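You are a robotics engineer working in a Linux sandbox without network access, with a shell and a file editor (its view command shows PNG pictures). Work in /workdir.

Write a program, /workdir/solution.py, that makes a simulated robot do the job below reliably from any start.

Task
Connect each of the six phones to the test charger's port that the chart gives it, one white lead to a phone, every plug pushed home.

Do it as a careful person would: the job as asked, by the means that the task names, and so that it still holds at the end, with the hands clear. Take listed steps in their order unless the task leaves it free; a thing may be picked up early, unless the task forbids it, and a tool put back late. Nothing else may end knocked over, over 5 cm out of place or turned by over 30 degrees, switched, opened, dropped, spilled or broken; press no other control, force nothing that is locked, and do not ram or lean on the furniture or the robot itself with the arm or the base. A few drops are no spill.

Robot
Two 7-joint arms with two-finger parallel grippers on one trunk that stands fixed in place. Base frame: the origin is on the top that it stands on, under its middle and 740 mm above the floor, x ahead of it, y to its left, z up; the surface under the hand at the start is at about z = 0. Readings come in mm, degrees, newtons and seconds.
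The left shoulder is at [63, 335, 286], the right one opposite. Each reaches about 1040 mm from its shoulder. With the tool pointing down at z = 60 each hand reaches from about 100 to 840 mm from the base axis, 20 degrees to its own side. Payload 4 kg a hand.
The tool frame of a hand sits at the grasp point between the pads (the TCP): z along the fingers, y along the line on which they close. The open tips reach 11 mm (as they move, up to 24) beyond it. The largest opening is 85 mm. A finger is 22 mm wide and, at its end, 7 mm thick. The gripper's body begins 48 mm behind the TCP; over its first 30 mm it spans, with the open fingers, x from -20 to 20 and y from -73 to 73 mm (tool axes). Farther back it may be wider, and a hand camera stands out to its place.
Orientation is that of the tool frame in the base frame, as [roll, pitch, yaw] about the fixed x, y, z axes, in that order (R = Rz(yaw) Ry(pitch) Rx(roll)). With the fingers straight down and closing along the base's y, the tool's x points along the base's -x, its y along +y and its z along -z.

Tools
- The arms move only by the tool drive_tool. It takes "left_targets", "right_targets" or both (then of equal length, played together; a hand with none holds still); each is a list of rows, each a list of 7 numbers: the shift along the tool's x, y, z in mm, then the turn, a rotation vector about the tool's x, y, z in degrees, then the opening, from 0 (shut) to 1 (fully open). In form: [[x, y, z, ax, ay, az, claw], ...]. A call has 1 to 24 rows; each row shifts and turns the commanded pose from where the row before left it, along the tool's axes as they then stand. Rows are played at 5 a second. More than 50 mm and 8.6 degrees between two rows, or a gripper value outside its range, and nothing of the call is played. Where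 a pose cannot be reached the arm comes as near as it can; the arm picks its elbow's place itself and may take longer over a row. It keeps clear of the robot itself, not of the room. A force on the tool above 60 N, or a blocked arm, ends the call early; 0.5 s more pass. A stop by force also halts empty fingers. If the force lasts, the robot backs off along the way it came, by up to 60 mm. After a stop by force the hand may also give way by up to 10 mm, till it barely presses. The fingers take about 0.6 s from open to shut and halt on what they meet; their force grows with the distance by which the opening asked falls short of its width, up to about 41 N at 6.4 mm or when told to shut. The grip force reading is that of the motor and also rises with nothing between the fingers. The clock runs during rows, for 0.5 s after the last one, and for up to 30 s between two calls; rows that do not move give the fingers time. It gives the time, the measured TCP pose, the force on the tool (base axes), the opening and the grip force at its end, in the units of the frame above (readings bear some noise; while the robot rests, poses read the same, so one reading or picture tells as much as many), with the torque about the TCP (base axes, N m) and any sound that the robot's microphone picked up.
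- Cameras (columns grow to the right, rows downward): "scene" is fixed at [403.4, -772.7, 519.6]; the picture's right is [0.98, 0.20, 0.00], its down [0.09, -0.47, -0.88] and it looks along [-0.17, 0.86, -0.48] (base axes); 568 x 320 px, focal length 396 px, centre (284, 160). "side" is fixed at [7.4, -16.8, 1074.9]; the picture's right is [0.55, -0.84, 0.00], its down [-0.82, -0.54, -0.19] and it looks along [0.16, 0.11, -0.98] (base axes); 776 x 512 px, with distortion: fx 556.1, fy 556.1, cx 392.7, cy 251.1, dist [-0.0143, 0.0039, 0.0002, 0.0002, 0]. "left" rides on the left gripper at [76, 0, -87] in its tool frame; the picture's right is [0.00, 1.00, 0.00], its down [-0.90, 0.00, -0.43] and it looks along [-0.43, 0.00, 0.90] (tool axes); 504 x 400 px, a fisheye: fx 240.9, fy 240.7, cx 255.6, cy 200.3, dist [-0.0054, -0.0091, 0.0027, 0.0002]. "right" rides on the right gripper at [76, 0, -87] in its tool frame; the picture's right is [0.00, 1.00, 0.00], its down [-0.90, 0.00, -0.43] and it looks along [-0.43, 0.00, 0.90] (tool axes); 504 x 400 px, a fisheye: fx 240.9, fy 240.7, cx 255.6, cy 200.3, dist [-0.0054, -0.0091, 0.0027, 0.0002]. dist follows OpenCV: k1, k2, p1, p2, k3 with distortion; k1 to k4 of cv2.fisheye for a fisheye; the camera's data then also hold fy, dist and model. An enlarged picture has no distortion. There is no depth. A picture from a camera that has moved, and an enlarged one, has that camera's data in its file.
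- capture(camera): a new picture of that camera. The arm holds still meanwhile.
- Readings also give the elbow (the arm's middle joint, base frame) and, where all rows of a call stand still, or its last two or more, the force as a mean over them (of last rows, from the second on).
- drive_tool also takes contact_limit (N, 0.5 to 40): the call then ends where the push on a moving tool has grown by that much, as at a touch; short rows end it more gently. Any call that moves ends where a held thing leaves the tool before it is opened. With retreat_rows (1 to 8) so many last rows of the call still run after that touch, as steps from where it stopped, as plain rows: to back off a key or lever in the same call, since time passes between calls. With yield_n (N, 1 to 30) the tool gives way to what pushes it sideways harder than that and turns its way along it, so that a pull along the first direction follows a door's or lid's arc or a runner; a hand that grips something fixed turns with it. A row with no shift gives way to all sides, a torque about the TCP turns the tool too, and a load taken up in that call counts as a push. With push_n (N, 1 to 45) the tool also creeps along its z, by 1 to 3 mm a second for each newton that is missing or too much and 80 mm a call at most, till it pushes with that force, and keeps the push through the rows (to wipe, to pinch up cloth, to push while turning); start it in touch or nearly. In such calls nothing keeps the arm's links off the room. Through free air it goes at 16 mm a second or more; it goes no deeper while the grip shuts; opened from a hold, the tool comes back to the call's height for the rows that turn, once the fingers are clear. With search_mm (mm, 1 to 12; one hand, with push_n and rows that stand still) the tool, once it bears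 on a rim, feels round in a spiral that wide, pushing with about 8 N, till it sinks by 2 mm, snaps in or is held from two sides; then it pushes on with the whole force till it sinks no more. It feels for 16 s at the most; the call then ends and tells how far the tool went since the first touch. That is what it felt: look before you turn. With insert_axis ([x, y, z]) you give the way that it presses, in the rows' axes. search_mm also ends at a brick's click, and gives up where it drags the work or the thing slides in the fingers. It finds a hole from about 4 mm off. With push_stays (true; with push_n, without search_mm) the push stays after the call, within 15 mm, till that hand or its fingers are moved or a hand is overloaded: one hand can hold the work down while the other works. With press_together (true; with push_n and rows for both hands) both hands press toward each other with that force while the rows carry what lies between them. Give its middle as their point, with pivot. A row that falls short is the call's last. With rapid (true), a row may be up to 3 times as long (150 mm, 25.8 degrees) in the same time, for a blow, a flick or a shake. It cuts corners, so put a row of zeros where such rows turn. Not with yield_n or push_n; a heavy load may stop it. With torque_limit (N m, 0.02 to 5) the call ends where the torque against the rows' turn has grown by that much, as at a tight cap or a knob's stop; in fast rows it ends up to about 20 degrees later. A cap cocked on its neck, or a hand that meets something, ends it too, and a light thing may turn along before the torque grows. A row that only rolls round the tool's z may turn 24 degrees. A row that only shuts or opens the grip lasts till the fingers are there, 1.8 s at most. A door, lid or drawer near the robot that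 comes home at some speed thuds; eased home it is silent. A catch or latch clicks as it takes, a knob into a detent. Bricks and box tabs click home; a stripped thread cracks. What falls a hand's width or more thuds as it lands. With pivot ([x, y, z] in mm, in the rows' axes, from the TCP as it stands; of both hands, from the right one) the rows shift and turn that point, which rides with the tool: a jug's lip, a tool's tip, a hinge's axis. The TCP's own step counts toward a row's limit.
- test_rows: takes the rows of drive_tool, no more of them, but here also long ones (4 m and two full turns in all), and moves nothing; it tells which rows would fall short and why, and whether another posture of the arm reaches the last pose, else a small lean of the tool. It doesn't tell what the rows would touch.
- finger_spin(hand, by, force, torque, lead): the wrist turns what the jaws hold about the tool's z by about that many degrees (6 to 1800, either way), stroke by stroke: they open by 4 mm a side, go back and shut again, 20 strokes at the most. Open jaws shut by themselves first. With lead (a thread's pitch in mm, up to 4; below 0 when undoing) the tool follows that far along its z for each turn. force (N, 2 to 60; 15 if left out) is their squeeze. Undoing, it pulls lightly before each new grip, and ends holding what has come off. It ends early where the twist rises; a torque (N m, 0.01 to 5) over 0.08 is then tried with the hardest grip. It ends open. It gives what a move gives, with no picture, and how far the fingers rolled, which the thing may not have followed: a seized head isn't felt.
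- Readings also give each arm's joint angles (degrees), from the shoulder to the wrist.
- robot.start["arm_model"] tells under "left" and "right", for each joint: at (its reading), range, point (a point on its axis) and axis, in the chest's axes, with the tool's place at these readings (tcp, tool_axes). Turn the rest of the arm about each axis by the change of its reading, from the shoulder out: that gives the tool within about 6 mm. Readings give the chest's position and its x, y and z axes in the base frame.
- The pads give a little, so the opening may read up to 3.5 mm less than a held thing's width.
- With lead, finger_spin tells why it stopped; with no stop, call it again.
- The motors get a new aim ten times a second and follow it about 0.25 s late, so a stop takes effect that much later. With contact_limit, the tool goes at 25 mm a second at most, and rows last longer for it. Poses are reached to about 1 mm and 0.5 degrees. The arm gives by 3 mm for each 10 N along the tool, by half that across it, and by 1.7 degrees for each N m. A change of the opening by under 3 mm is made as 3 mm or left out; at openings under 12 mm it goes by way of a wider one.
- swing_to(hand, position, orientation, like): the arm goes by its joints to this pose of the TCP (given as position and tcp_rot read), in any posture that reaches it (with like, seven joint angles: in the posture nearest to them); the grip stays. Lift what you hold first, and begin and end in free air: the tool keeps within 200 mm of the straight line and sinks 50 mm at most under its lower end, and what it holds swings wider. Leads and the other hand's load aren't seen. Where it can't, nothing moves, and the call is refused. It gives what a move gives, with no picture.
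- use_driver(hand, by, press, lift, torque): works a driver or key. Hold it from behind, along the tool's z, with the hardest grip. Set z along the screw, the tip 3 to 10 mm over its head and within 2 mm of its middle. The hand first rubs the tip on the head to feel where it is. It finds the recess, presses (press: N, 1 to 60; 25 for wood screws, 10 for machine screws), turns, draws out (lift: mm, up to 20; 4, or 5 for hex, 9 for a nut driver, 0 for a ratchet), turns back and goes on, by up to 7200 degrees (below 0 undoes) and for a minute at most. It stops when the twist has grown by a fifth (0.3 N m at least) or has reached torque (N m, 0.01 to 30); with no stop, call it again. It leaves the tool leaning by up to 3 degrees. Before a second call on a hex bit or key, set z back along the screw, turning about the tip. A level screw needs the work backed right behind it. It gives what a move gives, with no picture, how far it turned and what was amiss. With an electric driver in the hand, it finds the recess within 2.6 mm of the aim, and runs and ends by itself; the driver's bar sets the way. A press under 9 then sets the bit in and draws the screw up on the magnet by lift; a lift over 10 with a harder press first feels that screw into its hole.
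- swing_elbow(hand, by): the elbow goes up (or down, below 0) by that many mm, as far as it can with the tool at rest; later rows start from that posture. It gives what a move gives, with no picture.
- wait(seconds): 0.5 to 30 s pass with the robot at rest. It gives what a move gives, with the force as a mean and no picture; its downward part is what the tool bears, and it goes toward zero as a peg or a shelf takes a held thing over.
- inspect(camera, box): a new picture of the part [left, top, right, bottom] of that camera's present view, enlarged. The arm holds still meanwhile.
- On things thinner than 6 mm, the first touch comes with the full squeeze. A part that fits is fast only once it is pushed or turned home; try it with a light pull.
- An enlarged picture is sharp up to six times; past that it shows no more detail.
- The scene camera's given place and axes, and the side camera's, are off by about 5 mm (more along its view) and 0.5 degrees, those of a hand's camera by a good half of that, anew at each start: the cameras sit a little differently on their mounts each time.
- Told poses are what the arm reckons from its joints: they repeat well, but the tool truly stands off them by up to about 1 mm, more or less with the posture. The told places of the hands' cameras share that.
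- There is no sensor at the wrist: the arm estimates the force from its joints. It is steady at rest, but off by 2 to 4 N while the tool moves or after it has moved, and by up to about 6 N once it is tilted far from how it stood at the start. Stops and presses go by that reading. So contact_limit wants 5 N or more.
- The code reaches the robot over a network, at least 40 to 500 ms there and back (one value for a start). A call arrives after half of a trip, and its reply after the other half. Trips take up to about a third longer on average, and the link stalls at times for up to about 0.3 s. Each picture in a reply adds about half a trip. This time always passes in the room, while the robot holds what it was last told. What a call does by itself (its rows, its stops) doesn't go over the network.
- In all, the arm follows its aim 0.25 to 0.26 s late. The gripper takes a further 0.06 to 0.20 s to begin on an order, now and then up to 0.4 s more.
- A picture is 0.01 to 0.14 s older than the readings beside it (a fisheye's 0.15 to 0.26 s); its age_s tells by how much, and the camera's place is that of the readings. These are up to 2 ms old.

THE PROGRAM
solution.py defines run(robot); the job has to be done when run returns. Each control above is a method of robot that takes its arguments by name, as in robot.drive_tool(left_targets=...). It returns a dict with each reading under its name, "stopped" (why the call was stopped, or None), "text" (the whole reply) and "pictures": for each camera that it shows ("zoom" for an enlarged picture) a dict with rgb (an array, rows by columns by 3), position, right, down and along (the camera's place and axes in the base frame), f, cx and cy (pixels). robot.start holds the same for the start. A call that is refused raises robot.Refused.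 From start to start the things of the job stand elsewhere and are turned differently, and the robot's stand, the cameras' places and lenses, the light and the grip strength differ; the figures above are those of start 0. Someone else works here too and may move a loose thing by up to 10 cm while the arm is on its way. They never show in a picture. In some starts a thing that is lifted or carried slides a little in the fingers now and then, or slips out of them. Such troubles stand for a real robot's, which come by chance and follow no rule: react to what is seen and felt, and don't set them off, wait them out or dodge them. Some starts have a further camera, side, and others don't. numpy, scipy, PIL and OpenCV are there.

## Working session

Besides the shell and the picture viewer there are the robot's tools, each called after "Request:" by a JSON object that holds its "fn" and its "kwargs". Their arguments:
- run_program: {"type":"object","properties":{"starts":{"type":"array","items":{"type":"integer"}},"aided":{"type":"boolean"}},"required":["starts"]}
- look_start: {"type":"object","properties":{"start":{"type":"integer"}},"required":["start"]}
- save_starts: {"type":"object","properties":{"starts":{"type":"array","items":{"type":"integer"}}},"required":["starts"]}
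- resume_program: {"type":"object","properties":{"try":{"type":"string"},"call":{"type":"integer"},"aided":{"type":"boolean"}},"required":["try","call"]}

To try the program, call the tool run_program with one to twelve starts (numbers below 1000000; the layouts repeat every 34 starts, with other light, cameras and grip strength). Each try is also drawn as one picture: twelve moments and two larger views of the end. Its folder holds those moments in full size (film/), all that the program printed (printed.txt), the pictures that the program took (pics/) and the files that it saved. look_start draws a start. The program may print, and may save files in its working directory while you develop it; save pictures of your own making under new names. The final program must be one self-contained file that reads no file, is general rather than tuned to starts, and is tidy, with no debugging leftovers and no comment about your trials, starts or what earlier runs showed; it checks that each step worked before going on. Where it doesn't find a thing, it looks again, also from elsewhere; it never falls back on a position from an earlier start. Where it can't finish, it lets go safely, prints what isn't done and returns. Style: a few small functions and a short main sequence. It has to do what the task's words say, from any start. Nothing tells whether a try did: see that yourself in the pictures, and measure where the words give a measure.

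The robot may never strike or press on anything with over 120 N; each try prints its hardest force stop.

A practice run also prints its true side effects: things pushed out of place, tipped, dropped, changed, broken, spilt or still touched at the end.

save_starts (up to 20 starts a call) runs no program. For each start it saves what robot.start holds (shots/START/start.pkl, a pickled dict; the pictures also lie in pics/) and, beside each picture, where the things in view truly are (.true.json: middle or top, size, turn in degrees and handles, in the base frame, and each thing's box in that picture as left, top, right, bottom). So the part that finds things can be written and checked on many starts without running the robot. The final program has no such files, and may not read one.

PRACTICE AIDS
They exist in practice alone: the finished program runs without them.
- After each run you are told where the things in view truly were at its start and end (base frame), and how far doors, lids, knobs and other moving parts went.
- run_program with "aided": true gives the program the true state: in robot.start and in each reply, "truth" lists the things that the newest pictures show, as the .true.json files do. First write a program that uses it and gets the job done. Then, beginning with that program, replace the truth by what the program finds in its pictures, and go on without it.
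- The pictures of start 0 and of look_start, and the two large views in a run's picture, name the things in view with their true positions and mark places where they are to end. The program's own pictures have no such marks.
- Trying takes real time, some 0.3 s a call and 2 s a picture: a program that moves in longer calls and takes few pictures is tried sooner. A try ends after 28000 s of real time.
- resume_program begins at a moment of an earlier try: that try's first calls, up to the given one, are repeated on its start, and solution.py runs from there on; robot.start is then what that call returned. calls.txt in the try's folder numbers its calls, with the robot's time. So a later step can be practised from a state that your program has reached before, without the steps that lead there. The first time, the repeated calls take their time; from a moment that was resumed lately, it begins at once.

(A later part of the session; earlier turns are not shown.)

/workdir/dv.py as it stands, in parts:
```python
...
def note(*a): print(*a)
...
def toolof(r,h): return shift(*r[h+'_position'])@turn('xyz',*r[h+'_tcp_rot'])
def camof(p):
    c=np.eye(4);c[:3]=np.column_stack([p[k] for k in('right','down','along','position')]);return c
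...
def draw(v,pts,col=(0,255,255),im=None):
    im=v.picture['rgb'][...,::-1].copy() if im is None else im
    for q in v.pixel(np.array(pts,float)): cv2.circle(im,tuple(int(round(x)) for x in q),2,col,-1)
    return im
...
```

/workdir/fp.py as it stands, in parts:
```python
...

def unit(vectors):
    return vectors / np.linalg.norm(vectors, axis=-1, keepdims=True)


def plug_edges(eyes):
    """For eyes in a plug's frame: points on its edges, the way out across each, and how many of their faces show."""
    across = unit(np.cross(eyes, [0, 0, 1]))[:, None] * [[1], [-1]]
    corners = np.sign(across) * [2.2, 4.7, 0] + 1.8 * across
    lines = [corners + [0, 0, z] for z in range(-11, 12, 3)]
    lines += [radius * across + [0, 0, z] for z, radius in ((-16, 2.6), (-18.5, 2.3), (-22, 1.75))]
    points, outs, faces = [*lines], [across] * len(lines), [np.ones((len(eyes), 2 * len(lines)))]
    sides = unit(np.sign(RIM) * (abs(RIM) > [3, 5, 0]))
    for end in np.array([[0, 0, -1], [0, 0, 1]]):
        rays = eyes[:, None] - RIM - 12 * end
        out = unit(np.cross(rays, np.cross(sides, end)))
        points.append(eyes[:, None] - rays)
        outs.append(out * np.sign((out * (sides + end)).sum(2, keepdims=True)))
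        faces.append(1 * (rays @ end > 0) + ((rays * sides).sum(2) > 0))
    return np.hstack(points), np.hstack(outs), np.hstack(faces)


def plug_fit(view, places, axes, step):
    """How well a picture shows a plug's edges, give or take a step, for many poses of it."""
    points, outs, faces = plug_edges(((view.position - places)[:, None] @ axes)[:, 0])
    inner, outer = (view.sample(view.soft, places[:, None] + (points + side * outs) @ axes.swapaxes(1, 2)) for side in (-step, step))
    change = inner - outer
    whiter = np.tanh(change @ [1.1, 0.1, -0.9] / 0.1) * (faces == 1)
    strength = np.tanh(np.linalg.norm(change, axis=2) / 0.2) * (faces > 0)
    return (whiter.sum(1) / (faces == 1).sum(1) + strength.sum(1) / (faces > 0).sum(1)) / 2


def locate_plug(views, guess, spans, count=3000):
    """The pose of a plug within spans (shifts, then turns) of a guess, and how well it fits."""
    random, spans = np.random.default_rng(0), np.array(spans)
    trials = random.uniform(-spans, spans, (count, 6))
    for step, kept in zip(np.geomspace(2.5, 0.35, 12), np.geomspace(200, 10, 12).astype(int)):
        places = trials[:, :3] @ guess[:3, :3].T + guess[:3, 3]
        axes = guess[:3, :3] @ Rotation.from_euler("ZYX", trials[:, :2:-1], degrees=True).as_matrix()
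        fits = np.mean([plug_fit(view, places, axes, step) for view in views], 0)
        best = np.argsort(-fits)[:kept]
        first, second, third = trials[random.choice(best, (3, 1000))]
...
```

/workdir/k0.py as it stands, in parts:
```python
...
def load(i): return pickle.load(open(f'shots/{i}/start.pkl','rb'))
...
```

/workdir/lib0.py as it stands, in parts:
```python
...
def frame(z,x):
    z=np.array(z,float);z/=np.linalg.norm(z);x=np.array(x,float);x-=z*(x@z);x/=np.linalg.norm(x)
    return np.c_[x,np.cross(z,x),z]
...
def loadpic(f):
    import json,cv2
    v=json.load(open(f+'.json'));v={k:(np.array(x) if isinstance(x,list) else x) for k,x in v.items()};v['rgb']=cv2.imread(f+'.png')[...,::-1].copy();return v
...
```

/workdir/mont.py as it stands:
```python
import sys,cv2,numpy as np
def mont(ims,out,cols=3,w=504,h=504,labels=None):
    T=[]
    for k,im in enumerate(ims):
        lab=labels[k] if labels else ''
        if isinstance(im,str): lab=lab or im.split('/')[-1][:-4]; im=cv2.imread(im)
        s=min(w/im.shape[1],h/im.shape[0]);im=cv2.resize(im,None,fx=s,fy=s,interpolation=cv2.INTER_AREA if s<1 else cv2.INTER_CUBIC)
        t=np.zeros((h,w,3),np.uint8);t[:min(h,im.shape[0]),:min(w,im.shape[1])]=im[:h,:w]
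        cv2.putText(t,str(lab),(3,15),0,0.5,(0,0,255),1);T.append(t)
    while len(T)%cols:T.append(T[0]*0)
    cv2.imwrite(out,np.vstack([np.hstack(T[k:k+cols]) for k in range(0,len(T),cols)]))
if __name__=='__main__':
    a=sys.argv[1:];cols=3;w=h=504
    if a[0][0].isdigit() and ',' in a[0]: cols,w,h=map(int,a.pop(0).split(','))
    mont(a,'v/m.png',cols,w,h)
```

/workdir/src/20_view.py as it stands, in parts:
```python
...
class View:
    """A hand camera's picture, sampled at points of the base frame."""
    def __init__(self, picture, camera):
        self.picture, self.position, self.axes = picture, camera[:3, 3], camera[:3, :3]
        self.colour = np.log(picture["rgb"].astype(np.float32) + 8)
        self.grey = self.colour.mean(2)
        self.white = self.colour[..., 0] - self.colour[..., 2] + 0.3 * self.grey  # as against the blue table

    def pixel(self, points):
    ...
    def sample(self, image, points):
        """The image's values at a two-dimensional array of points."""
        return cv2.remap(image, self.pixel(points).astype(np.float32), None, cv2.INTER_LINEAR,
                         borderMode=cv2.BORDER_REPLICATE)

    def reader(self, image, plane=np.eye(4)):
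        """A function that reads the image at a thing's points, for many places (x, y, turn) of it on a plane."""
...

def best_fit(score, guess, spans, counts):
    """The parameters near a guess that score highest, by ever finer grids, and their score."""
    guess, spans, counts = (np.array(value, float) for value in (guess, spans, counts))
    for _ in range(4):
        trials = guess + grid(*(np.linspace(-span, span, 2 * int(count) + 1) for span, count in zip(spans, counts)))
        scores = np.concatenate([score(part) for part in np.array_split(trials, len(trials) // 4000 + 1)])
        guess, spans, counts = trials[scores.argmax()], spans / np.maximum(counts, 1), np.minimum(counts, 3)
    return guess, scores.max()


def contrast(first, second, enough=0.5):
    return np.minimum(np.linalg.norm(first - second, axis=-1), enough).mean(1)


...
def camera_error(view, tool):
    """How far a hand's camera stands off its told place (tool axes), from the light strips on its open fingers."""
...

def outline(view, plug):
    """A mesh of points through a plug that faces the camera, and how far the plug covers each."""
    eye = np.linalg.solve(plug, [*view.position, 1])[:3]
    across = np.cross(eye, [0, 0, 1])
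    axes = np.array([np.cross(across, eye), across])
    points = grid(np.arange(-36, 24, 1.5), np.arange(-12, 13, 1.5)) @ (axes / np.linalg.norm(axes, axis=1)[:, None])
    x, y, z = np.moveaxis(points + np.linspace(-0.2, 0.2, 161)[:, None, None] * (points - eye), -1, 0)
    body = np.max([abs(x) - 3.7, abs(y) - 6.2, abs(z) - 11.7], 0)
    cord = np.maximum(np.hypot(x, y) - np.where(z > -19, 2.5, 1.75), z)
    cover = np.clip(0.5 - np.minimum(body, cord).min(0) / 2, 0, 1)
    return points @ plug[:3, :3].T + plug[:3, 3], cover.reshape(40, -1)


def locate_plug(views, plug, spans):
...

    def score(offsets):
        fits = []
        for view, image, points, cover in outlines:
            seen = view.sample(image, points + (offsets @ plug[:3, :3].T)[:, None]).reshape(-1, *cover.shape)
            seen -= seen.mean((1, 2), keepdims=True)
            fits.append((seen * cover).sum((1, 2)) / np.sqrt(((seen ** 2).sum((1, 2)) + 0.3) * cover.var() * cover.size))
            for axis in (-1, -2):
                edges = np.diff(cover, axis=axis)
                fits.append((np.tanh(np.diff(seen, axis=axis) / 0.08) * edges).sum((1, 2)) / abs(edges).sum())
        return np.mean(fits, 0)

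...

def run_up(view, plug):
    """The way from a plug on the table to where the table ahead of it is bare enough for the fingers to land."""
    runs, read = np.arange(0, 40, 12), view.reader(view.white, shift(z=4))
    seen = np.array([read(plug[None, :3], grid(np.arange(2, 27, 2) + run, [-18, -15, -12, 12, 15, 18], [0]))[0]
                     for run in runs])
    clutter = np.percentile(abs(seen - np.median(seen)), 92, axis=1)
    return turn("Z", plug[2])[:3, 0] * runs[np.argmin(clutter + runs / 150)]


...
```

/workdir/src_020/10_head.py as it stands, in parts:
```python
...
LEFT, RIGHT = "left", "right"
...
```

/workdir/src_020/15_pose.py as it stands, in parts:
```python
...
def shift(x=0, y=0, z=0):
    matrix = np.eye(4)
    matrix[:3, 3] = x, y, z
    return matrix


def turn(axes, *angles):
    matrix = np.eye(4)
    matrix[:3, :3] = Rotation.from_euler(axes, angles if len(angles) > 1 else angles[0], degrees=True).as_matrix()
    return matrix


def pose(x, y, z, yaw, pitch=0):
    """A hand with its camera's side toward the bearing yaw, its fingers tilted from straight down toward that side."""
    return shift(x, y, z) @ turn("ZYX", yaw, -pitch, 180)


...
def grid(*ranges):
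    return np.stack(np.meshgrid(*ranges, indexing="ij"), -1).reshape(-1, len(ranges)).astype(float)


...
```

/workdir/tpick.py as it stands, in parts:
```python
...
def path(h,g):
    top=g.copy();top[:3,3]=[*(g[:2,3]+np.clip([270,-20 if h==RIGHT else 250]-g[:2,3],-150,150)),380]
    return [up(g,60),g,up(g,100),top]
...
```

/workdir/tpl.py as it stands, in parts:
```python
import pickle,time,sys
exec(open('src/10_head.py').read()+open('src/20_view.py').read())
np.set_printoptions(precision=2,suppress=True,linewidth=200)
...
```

View /workdir/start0/pics/000_side.png

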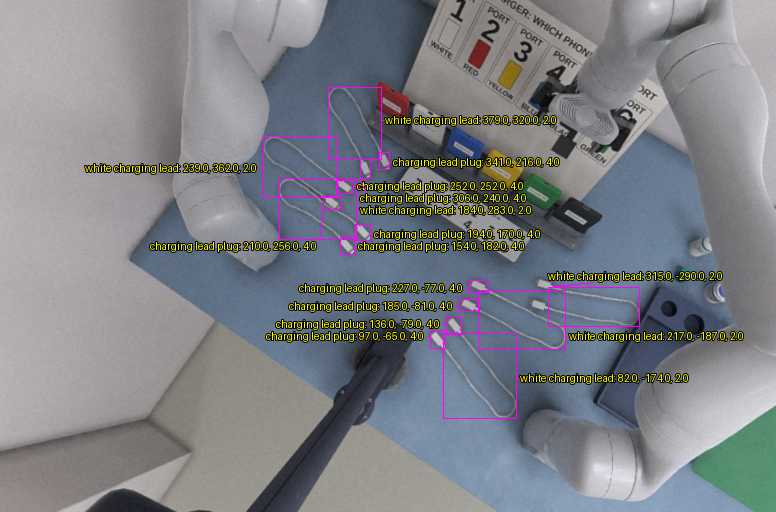

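```bash
cd /workdir && cat dv.py b7.py b4.py; ls runs | tail -14; ls runs/020_start1 | head -20
```

```text
import glob,pickle,time,sys,json
exec(''.join(open(f).read() for f in sorted(glob.glob('/workdir/src/*.py'))))
from lib0 import loadpic
np.set_printoptions(precision=2,suppress=True,linewidth=200)
def note(*a): print(*a)
def rec(run): return pickle.load(open(f'/workdir/runs/{run}/rec.pkl','rb'))
def toolof(r,h): return shift(*r[h+'_position'])@turn('xyz',*r[h+'_tcp_rot'])
def camof(p):
    c=np.eye(4);c[:3]=np.column_stack([p[k] for k in('right','down','along','position')]);return c
def told(run):
    s=int(run.split('start')[1]);out={}
    st=pickle.load(open(f'/workdir/shots/{s}/start.pkl','rb')) if s<34 else None
    for h in(LEFT,RIGHT):
        if st: out[h]=np.linalg.solve(toolof(st,h),camof(st['pictures'][h]))
    return out
def mounts(run):
    try: return dict(zip((LEFT,RIGHT),pickle.load(open(f'/workdir/runs/{run}/state.pkl','rb'))['mounts']))
    except Exception: return told(run)
def shots(run,want=None):
    files=sorted(f[:-4] for f in glob.glob(f'/workdir/runs/{run}/pics/*.png') if '/000_' not in f);out=[];last=None;M=mounts(run);k=-1
    for r in rec(run):
        if 'left_position' in r: last=r
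        if r['name'] in('capture','inspect') and k+1<len(files):
            k+=1;h=r['args']['camera'];T={a:toolof(last,a) for a in(LEFT,RIGHT)}
            if want is not None and not(want(r) if callable(want) else r['n'] in want): continue
            p=loadpic(files[k]);v=View(p,T[h]@M[h] if h in T else camof(p));v.file=files[k]+'.png';v.cam=h;v.T=T;v.r=r;v.last=last;v.run=run;out.append(v)
    return out
def draw(v,pts,col=(0,255,255),im=None):
    im=v.picture['rgb'][...,::-1].copy() if im is None else im
    for q in v.pixel(np.array(pts,float)): cv2.circle(im,tuple(int(round(x)) for x in q),2,col,-1)
    return im
def boxpts(F,w=6.5,t=4): return (grid([-t,t],[-w,w],[-12,12])@F[:3,:3].T+F[:3,3])
from mont import mont
def logn(run,word):
    return [(int(l.split()[0]),l.strip()) for l in open(f'/workdir/runs/{run}/log.txt') if word in l and l.split()[0].isdigit()]
def at(R,n): return next(r for r in R if r['n']==n)
def tplugs(r): return [t for t in r.get('truth') or [] if 'plug' in t['name']]
def tleads(r): return [t for t in r.get('truth') or [] if 'plug' not in t['name']]
def nearest(r,p): return min(tplugs(r),key=lambda t:np.linalg.norm(np.array(t['centre'])-p[:3]))
exec(open('dv.py').read())
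import warnings;warnings.simplefilter('ignore')
L=pickle.load(open('v/lay.pkl','rb'))
class A: pass
def park(h,boxes):
    q=postures(h,PARKED[h]);return q[np.argmin(abs(q[:,0:6:2]).sum(1)/4-chain(h,q)[0][:,3,2]/5)]
def job(s):
    ph,ch,P=L[s];boxes=furniture(ph,[(shift(*ch[:2],38)@turn('Z',ch[2])@shift(y=p))[:3,3] for p in PORTS]);out=[]
    pl={h:Planner(h,park(h,boxes),boxes,obstacle(o,park(o,boxes))) for h,o in((LEFT,RIGHT),(RIGHT,LEFT))}
    for p in P:
        p=np.array(p);r={}
        for h,ahead in((RIGHT,14),(LEFT,-11)):
            a=A();a.side=h
            for flip in(0,180):
                for skew in(0,20,-20):
                    r[h[0],flip,0,skew]=min(pl[h].starts(lift_path(a,p,ahead,flip,0,skew))[1],default=np.inf)
        tw=(shift(*p[:2])@turn('Z',p[2])@[0,-42,0,1])[:2]
        out.append((p,any(alike(np.array(o),[*tw,p[2]],8,12) for o in P),r))
    return out
import multiprocessing as mp
with mp.Pool(2) as p: O=p.map(job,range(34))
pickle.dump(O,open('/tmp/styles.pkl','wb'))
import collections;C=collections.Counter()
for s,out in enumerate(O):
    txt=[]
    for p,r0,r in out:
        if not r0: continue
        tw=min(out,key=lambda o:np.linalg.norm(o[0][:2]-(shift(*p[:2])@turn('Z',p[2])@[0,-42,0,1])[:2]))
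        def cls(r):
            for name,keys in(('R',[('r',0,0,0)]),('L',[('l',0,0,0),('l',180,0,0)]),('Rs',[('r',0,0,20),('r',0,0,-20)]),('Ls',[('l',f,0,k) for f in(0,180) for k in(20,-20)]),('Rf',[('r',180,0,k) for k in(0,20,-20)])):
                if min(r[k] for k in keys)<150: return name
            return '-'
        c=cls(r),cls(tw[2]);C[c]+=1
        if c[0] not in('R','L'): txt.append(f'{c[0]}/{c[1]}{p[:3].round().astype(int)}')
    if txt: print(s,*txt)
print(C)
exec(open('dv.py').read());exec(open('fp.py').read())
D=pickle.load(open('data.pkl','rb'))
import functools,os
@functools.cache
def newmount(s):
    f=f'/tmp/mnt{s}.pkl'
    if os.path.exists(f): return pickle.load(open(f,'rb'))
    st=pickle.load(open(f'shots/{s}/start.pkl','rb'));M={}
    for h in(LEFT,RIGHT):
        p=st['pictures'][h];T=toolof(st,h);M[h]=shift(*camera_error(View(p,camof(p)),T)[0]+[0,-.22,0])@np.linalg.solve(T,camof(p))
    pickle.dump(M,open(f,'wb'));return M
def views(d):
    M=newmount(int(d['run'].split('start')[1]));out=[]
    for p in d['views']:
        v=View(loadpic(p['file']),p['T'][p['cam']]@M[p['cam']]);v.soft=cv2.GaussianBlur(v.colour,(0,0),1);v.T=p['T'];out.append(v)
    return out
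def guess(d):
    T=d['views'][-1]['T'];R=T[RIGHT];k=d['kind']
    if k=='H1': return R@shift(14,0,20)@turn('YZ',-90,180),(8,1.5,8,0,25,0)
    if k=='H2': return R@shift(14,0,15)@turn('YZ',-90,90),(1.5,12,10,25,0,0)
    if k=='L': return T[LEFT]@shift(z=23),(10,1.5,10,0,25,0)
    if k=='hang': return pose(*(R@[4,0,75,1])[:3],0),(22,35,18,15,15,90)
def overlay(v,P):
    pts,outs,faces=plug_edges(np.linalg.solve(P,[*v.position,1])[None,:3])
    q=pts[0][faces[0]>0]@P[:3,:3].T+P[:3,3];im=draw(v,q,(0,0,255));c=v.pixel(P[:3,3]).astype(int);r=int(v.picture['f']*30/np.linalg.norm(P[:3,3]-v.position))
    im=cv2.copyMakeBorder(im,300,300,300,300,0);return im[max(c[1]+300-r,0):c[1]+300+r,max(c[0]+300-r,0):c[0]+300+r]
def evaluate(d):
    vs=views(d);G,sp=guess(d);t0=time.time();P,f=locate_plug(vs,G,sp,20000 if d['kind']=='hang' else 3000);t=d['truth']
    o=dict(P=P,f=f,dt=time.time()-t0,off=np.linalg.solve(G,P))
    if t:
        o['e']=(P[:3,3]-t['centre'])@G[:3,:3];o['et']=np.degrees(np.arccos(abs(P[2,2])))-t['tilt'];o['ey']=(np.degrees(np.arctan2(P[1,1],P[0,1]))-t['yaw']+90)%180-90
    return o
if __name__=='__main__':
  import multiprocessing as mp
  cv2.setNumThreads(0)
  for kind in sys.argv[1].split(','):
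    ds=[d for d in D if d['kind']==kind][::int(sys.argv[2]) if len(sys.argv)>2 else 1]
    for d in ds: newmount(int(d['run'].split('start')[1]))
    with mp.Pool(2) as p: O=p.map(evaluate,ds)
    pickle.dump((ds,O),open(f'/tmp/o_{kind}.pkl','wb'))
    E=np.array([[*o['e'],o['et'],o['ey'],o['f']] for o in O if 'e' in o]);med=np.median(E,0)
    print(kind,len(E),'t',np.mean([o['dt'] for o in O]).round(2),'\n med',med,'\n mad',np.median(abs(E-med),0),'\n p90',np.percentile(abs(E-med),90,0))
    bad=[(d,o) for d,o in zip(ds,O) if 'e' in o and (abs(o['e']).max()>4 or abs(o['et'])>7 or abs(o['ey'])>18)]
    print(' bad',len(bad),'; '.join(f"{d['run'][1:3]}{d['run'][9:]}:{d['n']} {o['e'].round().astype(int)} t{o['et']:.0f}/{d['truth']['tilt']} y{o['ey']:.0f} f{o['f']:.2f}" for d,o in bad[:14]))
    ims=[];labs=[]
    for d,o in bad[:16//len(ds[0]['views'])]:
        for v in views(d): ims.append(overlay(v,o['P']));labs.append(f"{d['run'][1:3]}{d['run'][9:]}:{d['n']} {o['f']:.2f}")
    if ims: mont(ims,f'v/{kind}.png',8,240,240,labs)
019_start8
019_start9
020_start1
020_start11
020_start12
020_start13
020_start14
020_start15
020_start16
020_start17
020_start2
020_start3
020_start7
020_start9
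calls.txt
film
film.png
log.txt
pics
printed.txt
rec.pkl
solution.py
state.pkl
```

```bash
cd /workdir && export OMP_NUM_THREADS=1 && time python3 b7.py; python3 - <<'E'
import pickle,numpy as np
np.set_printoptions(precision=0,suppress=True,linewidth=200)
L=pickle.load(open('v/lay.pkl','rb'))
for s in (3,10,11,25):
    print(s,L[s][0],L[s][1],*[np.array(p[:3]) for p in L[s][2]])
E
```

```text
0 Rs/R[ 342  215 -123]
1 -/L[422 329 -96]
3 -/-[167 510 -63] -/L[420 639 -53]
4 -/R[425 270 -99]
8 -/R[410 220 -75]
9 -/R[396 175 -82]
10 -/-[89 -4 80] -/R[413 292 -94]
11 -/-[158 439 -81] -/-[240 409 -90] -/L[ 407  504 -108]
12 -/R[ 426  210 -105]
15 -/R[348 229 -99]
16 -/R[ 424  254 -118]
17 Ls/R[ 335  204 -111]
18 -/R[341 232 -95]
20 -/R[ 406  183 -112]
21 -/R[415 213 -94]
24 -/R[403 210 -77]
25 -/-[132 513 -73]
26 -/L[416 320 -93]
29 -/R[ 398  188 -108]
33 -/R[ 376  247 -103]
Counter({('R', 'R'): 110, ('L', 'L'): 13, ('-', 'R'): 13, ('R', '-'): 11, ('L', 'R'): 10, ('-', '-'): 5, ('-', 'L'): 4, ('L', '-'): 3, ('Rs', 'R'): 1, ('R', 'Rf'): 1, ('Ls', 'R'): 1, ('R', 'L'): 1})
3 [468. 394.   0.] [370. 402.  12.] [129. 491. -64.] [123. 236.  52.] [167. 510. -63.] [156. 209.  52.] [ 188.  579. -112.] [306. 179.  70.] [ 227.  564. -111.] [266. 193.  69.] [372. 188.  89.] [415. 185.  88.] [385. 614. -54.] [420. 639. -53.]
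10 [469.  94.   0.] [388.  78.  -2.] [181. 223. -89.] [130. -10.  80.] [ 269.  296. -105.] [223. 224. -88.] [253.  23. 118.] [217.   3. 119.] [ 309.  285. -104.] [89. -4. 80.] [371. 296. -95.] [413. 292. -94.] [ 346. -147.   85.] [ 304. -145.   86.]
11 [469. 291.  -0.] [357. 306.  -1.] [198. 408. -89.] [116. 434. -82.] [158. 439. -81.] [187. 137.  96.] [229. 141.  96.] [240. 409. -90.] [257.  49.  90.] [299.  49.  90.] [ 368.  518. -109.] [ 407.  504. -108.] [382.  64.  82.] [423.  59.  84.]
25 [469. 395.   0.] [368. 396. -15.] [ 92. 501. -73.] [132. 513. -73.] [ 226.  487. -113.] [ 264.  470. -113.] [301. 597. -90.] [343. 596. -90.] [201. 161.  84.] [243. 157.  84.] [181. 280.  93.] [223. 282.  93.]
real	2m35.099s
user	4m18.177s
sys	0m13.567s
```

```bash
cd /workdir && cp -r src src_020b && python3 - <<'E'
import re
s=open('src/20_view.py').read()
a=s.index('def outline(view, plug):'); b=s.index('def run_up(')
new='''def unit(vectors):
    return vectors / np.linalg.norm(vectors, axis=-1, keepdims=True)


def plug_edges(eyes):
    """For eyes in a plug's frame: points on its edges, the way out across each, and how many of their faces show."""
    across = unit(np.cross(eyes, [0, 0, 1]))[:, None] * [[1], [-1]]
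    lines = [np.sign(across) * [2.2, 4.7, 0] + 1.8 * across + [0, 0, z] for z in range(-11, 12, 3)]
    lines += [radius * across + [0, 0, z] for z, radius in ((-16, 2.6), (-18.5, 2.3), (-22, 1.75))]
    points, outs, faces = [*lines], [across] * len(lines), [np.ones((len(eyes), 2 * len(lines)))]
    rim = np.vstack([grid([-4, 4], [-4, -1.5, 1.5, 4], [0]), grid([-1.5, 1.5], [-6.5, 6.5], [0]),
                     grid([-3.5, 3.5], [-6, 6], [0])])
    sides = unit(np.sign(rim) * (abs(rim) > [3, 5, 0]))
    for end in np.array([[0, 0, -1], [0, 0, 1]]):
        rays = eyes[:, None] - rim - 12 * end
        out = unit(np.cross(rays, np.cross(sides, end)))
        points.append(eyes[:, None] - rays)
        outs.append(out * np.sign((out * (sides + end)).sum(2, keepdims=True)))
        faces.append(1 * (rays @ end > 0) + ((rays * sides).sum(2) > 0))
    return np.hstack(points), np.hstack(outs), np.hstack(faces)


def plug_fit(view, places, axes, step):
    """How well a picture shows a plug's edges, give or take a step, for many poses of it."""
    points, outs, faces = plug_edges(((view.position - places)[:, None] @ axes)[:, 0])
    inner, outer = (view.sample(view.soft, places[:, None] + (points + side * outs) @ axes.swapaxes(1, 2))
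                    for side in (-step, step))
    whiter = np.tanh((inner - outer) @ [11, 1, -9]) * (faces == 1)
    strength = np.tanh(5 * np.linalg.norm(inner - outer, axis=2)) * (faces > 0)
    return (whiter.sum(1) / (faces == 1).sum(1) + strength.sum(1) / (faces > 0).sum(1)) / 2


def locate_plug(views, frame, spans, twist=0, count=3000):
    """The offsets of a plug in the air from a frame (see `moved`), within spans, and how well they fit."""
    random, middle = np.random.default_rng(0), np.array([0, 0, 0, 0, 0, twist])
    trials = random.uniform(middle - spans, middle + spans, (count, 6))
    for step, kept in zip(np.geomspace(2.5, 0.35, 12), np.geomspace(200, 10, 12).astype(int)):
        places = trials[:, :3] @ frame[:3, :3].T + frame[:3, 3]
        axes = frame[:3, :3] @ Rotation.from_euler("XYZ", trials[:, 3:], degrees=True).as_matrix()
        fits = np.mean([plug_fit(view, places, axes, step) for view in views], 0)
        best = np.argsort(-fits)[:kept]
        first, second, third = trials[random.choice(best, (3, 1000))]
        stray = random.normal(size=(1000, 6)) * step * [0.4, 0.4, 0.4, 1.5, 1.5, 3]
        stray += (second - third) * random.uniform(0, 0.7, (1000, 1)) ** 2
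        trials = np.vstack([trials[best], np.clip(first + stray, middle - spans, middle + spans)])
    return trials[0], fits.max()


'''
s=s[:a]+new+s[b:]
s=s.replace('''        self.grey = self.colour.mean(2)
''','''        self.soft, self.grey = cv2.GaussianBlur(self.colour, (0, 0), 1), self.colour.mean(2)
''')
a=s.index('def run_up(')
s=s[:a]+'''def run_up(view, plug, ahead):
    """The way from a grip on a lying plug to where the table ahead of it is bare enough for the fingers to land."""
    runs, read = np.arange(0, 54 - ahead, 12), view.reader(view.white, shift(z=4))
    soles = [grid(np.arange(-12, 13, 2) + ahead + run, [-18, -15, -12, 12, 15, 18], [0]) for run in runs]
    seen = np.array([read(plug[None, :3], sole)[0] for sole in soles])
    clutter = np.percentile(abs(seen - np.median(seen)), 92, axis=1)
    return turn("Z", plug[2])[:3, 0] * runs[np.argmin(clutter + runs / 150)]


def find_held(view, tool, depth):
    """The pose in the tool of a plug that is held from behind, by the edges of its body and its tip."""
    read = view.reader(view.soft, tool @ turn("X", 90))

    def score(trials):
        places = np.c_[trials[:, 0], np.full(len(trials), depth), trials[:, 1]]

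        def edge(out, along, across):
            inner, outer = (read(places, grid([out + side], [along], [-across, across])) for side in (-0.3, 0.3))
            return contrast(inner, outer, 0.3)

        flaws = np.sort([edge(4, along, 3) for along in np.arange(-9, 10)], 0)[-2:].sum(0)
        return (edge(1.2, 18.2, 3) - edge(1.2, 18.2, 5.2) + edge(4, 11.7, 3) + edge(4, 11.3, 5.2) + 2 * edge(4, -11.7, 3)
                - flaws - (trials[:, 1] / 40) ** 2)

    (x, lean), fit = best_fit(score, [0, 0], [9, 20], [45, 20])
    note("held", depth, x, -lean, fit)
    return shift(x, 0, depth) @ turn("Y", -lean)
'''
open('src/20_view.py','w').write(s)
p=open('src/15_pose.py').read()
p+='''

def moved(frame, offsets):
    """A frame shifted along its x, y and z, then tilted about its x and y, then twisted about its z."""
    return frame @ shift(*offsets[:3]) @ turn("XYZ", *offsets[3:])


def facing(plug, direction):
    """Of a plug's two frames, the one whose x points more in a direction."""
    return plug if plug[:3, 0] @ direction > 0 else plug @ turn("Z", 180)
'''
open('src/15_pose.py','w').write(p)
E
cat > b4.py <<'E'
exec(open('dv.py').read())
D=pickle.load(open('data.pkl','rb'))
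import functools,os
@functools.cache
def newmount(s):
    f=f'/tmp/mnt{s}.pkl'
    if os.path.exists(f): return pickle.load(open(f,'rb'))
    st=pickle.load(open(f'shots/{s}/start.pkl','rb'));M={}
    for h in(LEFT,RIGHT):
        p=st['pictures'][h];T=toolof(st,h);M[h]=shift(*camera_error(View(p,camof(p)),T)[0]+[0,-.22,0])@np.linalg.solve(T,camof(p))
    pickle.dump(M,open(f,'wb'));return M
def views(d):
    M=newmount(int(d['run'].split('start')[1]));out=[]
    for p in d['views']:
        v=View(loadpic(p['file']),p['T'][p['cam']]@M[p['cam']]);v.T=p['T'];out.append(v)
    return out
TW=float(os.environ.get('TW',0))
def guess(d):
    T=d['views'][-1]['T'];R=T[RIGHT];k=d['kind'];G=R@shift(14,0,17)@turn('YZ',-90,180)
    if k=='H1': return G,(11,1.5,10,2,25,TW),0,3000*(1+bool(TW))
    if k=='H2': return G,(11,1.5,10,2,25,TW),90,3000*(1+bool(TW))
    if k=='hang': return (pose(*(R@[4,0,75,1])[:3],0),(22,35,18,15,15,90),0,20000) if not TW else (pose(*(R@[4,0,75,1])[:3],0),(35,45,30,60,60,90),0,100000)
def overlay(v,P):
    pts,outs,faces=plug_edges(np.linalg.solve(P,[*v.position,1])[None,:3])
    q=pts[0][faces[0]>0]@P[:3,:3].T+P[:3,3];im=draw(v,q,(0,0,255));c=v.pixel(P[:3,3]).astype(int);r=int(v.picture['f']*30/np.linalg.norm(P[:3,3]-v.position))
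    im=cv2.copyMakeBorder(im,300,300,300,300,0);return im[max(c[1]+300-r,0):c[1]+300+r,max(c[0]+300-r,0):c[0]+300+r]
def evaluate(d):
    vs=views(d);G,*sp=guess(d);t0=time.time();off,f=locate_plug(vs,G,*sp);P=moved(G,off);t=d['truth']
    o=dict(P=P,f=f,dt=time.time()-t0,off=off)
    if t:
        o['e']=(P[:3,3]-t['centre'])@G[:3,:3];o['et']=np.degrees(np.arccos(abs(P[2,2])))-t['tilt'];o['ey']=(np.degrees(np.arctan2(P[1,1],P[0,1]))-t['yaw']+90)%180-90
    return o
if __name__=='__main__':
  import multiprocessing as mp
  cv2.setNumThreads(0)
  for kind in sys.argv[1].split(','):
    ds=[d for d in D if d['kind']==kind][::int(sys.argv[2]) if len(sys.argv)>2 else 1]
    for d in ds: newmount(int(d['run'].split('start')[1]))
    with mp.Pool(2) as p: O=p.map(evaluate,ds)
    pickle.dump((ds,O),open(f'/tmp/o_{kind}.pkl','wb'))
    E=np.array([[*o['e'],o['et'],o['ey'],o['f']] for o in O if 'e' in o]);med=np.median(E,0)
    print(kind,len(E),'t',np.mean([o['dt'] for o in O]).round(2),'\n med',med,'\n mad',np.median(abs(E-med),0),'\n p90',np.percentile(abs(E-med),90,0),'\n off',np.percentile([o['off'] for o in O],[5,50,95],0).round(0).tolist())
    bad=[(d,o) for d,o in zip(ds,O) if 'e' in o and (abs(o['e']).max()>4 or abs(o['et'])>7 or abs(o['ey'])>18)]
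    print(' bad',len(bad),'; '.join(f"{d['run'][1:3]}{d['run'][9:]}:{d['n']} {o['e'].round().astype(int)} t{o['et']:.0f}/{d['truth']['tilt']} y{o['ey']:.0f} f{o['f']:.2f}" for d,o in bad[:10]))
    ims=[];labs=[]
    for d,o in bad[:16//len(ds[0]['views'])]:
        for v in views(d): ims.append(overlay(v,o['P']));labs.append(f"{d['run'][1:3]}{d['run'][9:]}:{d['n']} {o['f']:.2f}")
    if ims: mont(ims,f'v/{kind}.png',8,240,240,labs)
E
export OMP_NUM_THREADS=1 OPENBLAS_NUM_THREADS=1; time python3 b4.py H1,H2,hang; grep -h "pop" runs/020_start9/log.txt | head -3
```

```text
H1 68 t 0.69 
 med [ 0.8   0.2  -0.21 -2.21  0.06  0.68] 
 mad [0.81 0.27 0.62 0.93 0.44 0.07] 
 p90 [2.13 0.65 3.6  7.93 1.29 0.15] 
 off [[-6.0, -1.0, -2.0, -1.0, -25.0, 0.0], [-3.0, 0.0, 0.0, -1.0, -2.0, 0.0], [3.0, 2.0, 4.0, 2.0, 6.0, 0.0]]
 bad 8 201:444 [ 0 -1  4] t-12/22 y89 f0.30; 2012:220 [-3  0  3] t-12/31 y1 f0.62; 2015:435 [ 4  2 -3] t-15/20 y-90 f0.31; 202:94 [-2  0  2] t-10/30 y-1 f0.65; 207:512 [0 0 1] t-10/31 y-0 f0.62; 207:655 [4 2 3] t-19/25 y-89 f0.34; 209:453 [-1  0  1] t-12/46 y-0 f0.58; 209:613 [-1  1  6] t-25/30 y-89 f0.28
H2 59 t 0.62 
 med [-0.29  0.13  0.24  0.73 -0.01  0.72] 
 mad [0.35 0.52 0.45 0.62 0.11 0.02] 
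 p90 [0.97 2.6  1.6  1.63 0.28 0.09] 
 off [[0.0, -0.0, -6.0, -2.0, -9.0, 90.0], [4.0, 0.0, -2.0, -0.0, -1.0, 90.0], [10.0, 1.0, -0.0, 1.0, 2.0, 90.0]]
 bad 1 2012:441 [-3  0  0] t10/5 y-1 f0.55
hang 137 t 1.14 
 med [-0.17 -1.74  1.33 -1.45 -0.03  0.69] 
 mad [1.07 1.08 1.36 2.79 3.44 0.15] 
 p90 [11.52 16.4  17.32 52.17 62.52  0.42] 
 off [[-13.0, -29.0, -18.0, -15.0, -15.0, -72.0], [4.0, 1.0, -6.0, 1.0, 1.0, 2.0], [22.0, 29.0, 4.0, 15.0, 15.0, 80.0]]
 bad 67 2015:447 [10 -4 13] t-54/75 y-51 f0.32; 2015:456 [10 -9 26] t-56/75 y53 f0.33; 2015:465 [-11 -23  12] t-54/75 y-10 f0.34; 2015:474 [18 13  7] t-61/74 y51 f0.30; 2015:483 [-10 -23  12] t-60/75 y-18 f0.38; 2015:492 [12 -3 13] t-54/74 y-4 f0.29; 2015:501 [12 -3 13] t-55/74 y-4 f0.29; 2015:510 [19 14  7] t-64/74 y89 f0.31; 2015:519 [-14 -29  15] t-54/75 y-10 f0.31; 2015:566 [-10 -19  15] t-49/68 y57 f0.31
448  1003   ! drive_tool None heard: pop, pop, pop
real	2m59.266s
user	4m51.309s
sys	0m36.623s
```

```bash
cd /workdir && export OMP_NUM_THREADS=1 OPENBLAS_NUM_THREADS=1; cp /tmp/o_hang.pkl /tmp/o_hang_narrow.pkl; time TW=55 python3 b4.py H2,hang 3; python3 - <<'E'
import pickle,numpy as np
np.set_printoptions(precision=0,suppress=True,linewidth=200)
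dn,On=pickle.load(open('/tmp/o_hang_narrow.pkl','rb'));dw,Ow=pickle.load(open('/tmp/o_hang.pkl','rb'))
for d,a,b in zip(dw,On[::3],Ow):
    if 'e' in a and (a['f']<.62 or abs(a['e']).max()>4): print(d['run'][9:],d['n'],'tilt',d['truth']['tilt'],'narrow %.2f'%a['f'],a['e'],'wide %.2f'%b['f'],b['e'],round(b['et']),round(b['ey']),b['off'])
E
```

```text
H2 20 t 0.6 
 med [-0.42  0.26  0.28  0.77 -0.07  0.72] 
 mad [0.39 0.57 0.37 0.62 0.73 0.01] 
 p90 [0.81 1.16 1.12 1.77 1.4  0.05] 
 off [[0.0, -0.0, -6.0, -2.0, -8.0, 88.0], [5.0, 0.0, -2.0, -1.0, -1.0, 90.0], [9.0, 1.0, -0.0, 2.0, 2.0, 92.0]]
 bad 0 
8 39 tilt 1 narrow 0.34 [-11. -23.  12.] wide 0.81 [ 0. -1.  1.] 1 1 [ 2.  1. -1.  2.  0.  2.]multiprocessing.pool.RemoteTraceback: 
"""
Traceback (most recent call last):
  File "/workdir/b4.py", line 28, in evaluate
    vs=views(d);G,*sp=guess(d);t0=time.time();off,f=locate_plug(vs,G,*sp);P=moved(G,off);t=d['truth']
                                                    ~~~~~~~~~~~^^^^^^^^^^
  File "<string>", line 279, in locate_plug
  File "<string>", line 265, in plug_fit
  File "<string>", line 265, in <genexpr>
  File "<string>", line 102, in sample
cv2.error: OpenCV(4.12.0) /io/opencv/modules/imgproc/src/imgwarp.cpp:1713: error: (-215:Assertion failed) dst.cols < SHRT_MAX && dst.rows < SHRT_MAX && src.cols < SHRT_MAX && src.rows < SHRT_MAX in function 'remap'

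"""

The above exception was the direct cause of the following exception:

Traceback (most recent call last):
  File "/workdir/b4.py", line 39, in <module>
    with mp.Pool(2) as p: O=p.map(evaluate,ds)
                            ~~~~~^^^^^^^^^^^^^
cv2.error: OpenCV(4.12.0) /io/opencv/modules/imgproc/src/imgwarp.cpp:1713: error: (-215:Assertion failed) dst.cols < SHRT_MAX && dst.rows < SHRT_MAX && src.cols < SHRT_MAX && src.rows < SHRT_MAX in function 'remap'


real	0m16.658s
user	0m25.114s
sys	0m6.440s
Traceback (most recent call last):
  File "<stdin>", line 5, in <module>
TypeError: 'NoneType' object is not subscriptable
```

```bash
cd /workdir && python3 - <<'E'
s=open('src/20_view.py').read()
s=s.replace('''def best_fit(score,''','''def in_parts(score, trials):
    return np.concatenate([score(part) for part in np.array_split(trials, len(trials) // 4000 + 1)])


def best_fit(score,''')
s=s.replace('''        scores = np.concatenate([score(part) for part in np.array_split(trials, len(trials) // 4000 + 1)])
        guess''','''        scores = in_parts(score, trials)
        guess''')
s=s.replace('''    random, middle = np.random.default_rng(0), np.array([0, 0, 0, 0, 0, twist])
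''','''    def score(offsets):
        places = offsets[:, :3] @ frame[:3, :3].T + frame[:3, 3]
        axes = frame[:3, :3] @ Rotation.from_euler("XYZ", offsets[:, 3:], degrees=True).as_matrix()
        return np.mean([plug_fit(view, places, axes, step) for view in views], 0)

    random, middle = np.random.default_rng(0), np.array([0, 0, 0, 0, 0, twist])
''')
s=s.replace('''        places = trials[:, :3] @ frame[:3, :3].T + frame[:3, 3]
        axes = frame[:3, :3] @ Rotation.from_euler("XYZ", trials[:, 3:], degrees=True).as_matrix()
        fits = np.mean([plug_fit(view, places, axes, step) for view in views], 0)
''','''        fits = in_parts(score, trials)
''')
open('src/20_view.py','w').write(s)
E
export OMP_NUM_THREADS=1 OPENBLAS_NUM_THREADS=1; time TW=55 python3 b4.py hang 3 | head -1; cat > /tmp/c.py <<'E'
import pickle,numpy as np
np.set_printoptions(precision=0,suppress=True,linewidth=200)
dn,On=pickle.load(open('/tmp/o_hang_narrow.pkl','rb'));dw,Ow=pickle.load(open('/tmp/o_hang.pkl','rb'))
for d,a,b in zip(dw,On[::3],Ow):
    if 'e' in a and (a['f']<.62 or abs(a['e']).max()>4): print(d['run'][9:],d['n'],'tilt',d['truth']['tilt'],'narrow %.2f'%a['f'],a['e'],'wide %.2f'%b['f'],b['e'],round(b['et']),round(b['ey']),b['off'])
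E
python3 /tmp/c.py
```

```text
hang 46 t 4.08 
15 465 tilt 75 narrow 0.34 [-11. -23.  12.] wide 0.54 [-0. -0. -0.] -15 -19 [ -3.   5. -30. -60.   8. -62.]
15 492 tilt 74 narrow 0.29 [12. -3. 13.] wide 0.62 [ 0. -3. -0.] -10 49 [  0.  13. -25.  51.  47. -71.]
15 519 tilt 75 narrow 0.31 [-14. -29.  15.] wide 0.51 [-0. -1.  1.] -15 0 [ -5.   6. -30. -60.   6.  80.]
15 584 tilt 69 narrow 0.32 [ -9. -16.  15.] wide 0.59 [  1. -10.   3.] -12 -16 [ 24.  17. -30.  41. -44. -53.]
15 611 tilt 69 narrow 0.30 [ 0.  7. 19.] wide 0.38 [-5.  1.  7.] -9 63 [ 10.   4. -29.  58. -20. -20.]
15 638 tilt 68 narrow 0.34 [ -3. -31.  17.] wide 0.68 [-0. -2. -1.] -7 -55 [ 24.  29. -30.  17. -60. -45.]
2 573 tilt 68 narrow 0.24 [25. 16. 22.] wide 0.42 [-10. -24.   8.] -1 -1 [-13. -19. -29.  59. -41.  62.]
2 600 tilt 68 narrow 0.27 [10. -2. 11.] wide 0.66 [ 1. -2. -0.] -1 -1 [ 13.   5. -29.  60.  38. -75.]
2 627 tilt 68 narrow 0.30 [ 8. -4. 11.] wide 0.65 [ 1. -2. -1.] -1 0 [ 15.   7. -30.  60.  38. -75.]
2 654 tilt 67 narrow 0.29 [ 8. -3. 11.] wide 0.60 [ 1. -4.  1.] 0 -5 [ 15.   7. -28.  57.  43. -76.]
2 681 tilt 68 narrow 0.30 [ 4. -7. 10.] wide 0.68 [-0. -8.  1.] 0 4 [ 14.   2. -27.  60.  42. -73.]
7 260 tilt 24 narrow 0.56 [-1. -0.  0.] wide 0.78 [-1. -1.  1.] -2 -30 [ -5.  -2.  -3.  -6. -21. -88.]
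7 524 tilt 60 narrow 0.28 [-16.  -5.  20.] wide 0.55 [ -4. -13.   4.] 9 -26 [  4. -27. -30. -60. -45. -13.]
7 551 tilt 60 narrow 0.27 [-10.  -4.  13.] wide 0.66 [-2. -3. -0.] 2 -42 [ 22. -10. -30. -38. -54.   3.]
7 578 tilt 60 narrow 0.26 [-11.  -4.  14.] wide 0.64 [-1. -2.  0.] -3 -1 [ 23.  -9. -30. -24. -54. -65.]
7 667 tilt 64 narrow 0.30 [-5.  4.  7.] wide 0.74 [-1. -1. -1.] 0 18 [-11.  25. -24. -31. -59.  79.]
7 695 tilt 64 narrow 0.26 [-4.  4.  6.] wide 0.74 [-2. -2. -1.] 0 18 [-10.  24. -24. -31. -59.  79.]
7 722 tilt 64 narrow 0.25 [-2.  4.  6.] wide 0.72 [-1. -1. -1.] 1 22 [-10.  25. -24. -32. -60.  75.]
9 40 tilt 0 narrow 0.29 [-9. 39.  6.] wide 0.46 [-31.  25.  30.] 58 89 [ -3.   7.  19.  56. -18.  -8.]
9 67 tilt 1 narrow 0.66 [ 24. -17.  19.] wide 0.66 [ 24. -17.  19.] 0 1 [ 17. -18.  -9.   1.  -0.  33.]
9 634 tilt 45 narrow 0.40 [ 1. -0.  2.] wide 0.60 [-14.  32.  -2.] 16 -61 [-10.  35. -11.  59. -21.  21.]
9 661 tilt 45 narrow 0.39 [-14. -31.  22.] wide 0.59 [-22.  14.  10.] 11 68 [-14.  22.  -3.  53. -23.  23.]
real	2m13.368s
user	3m42.081s
sys	0m39.283s
```

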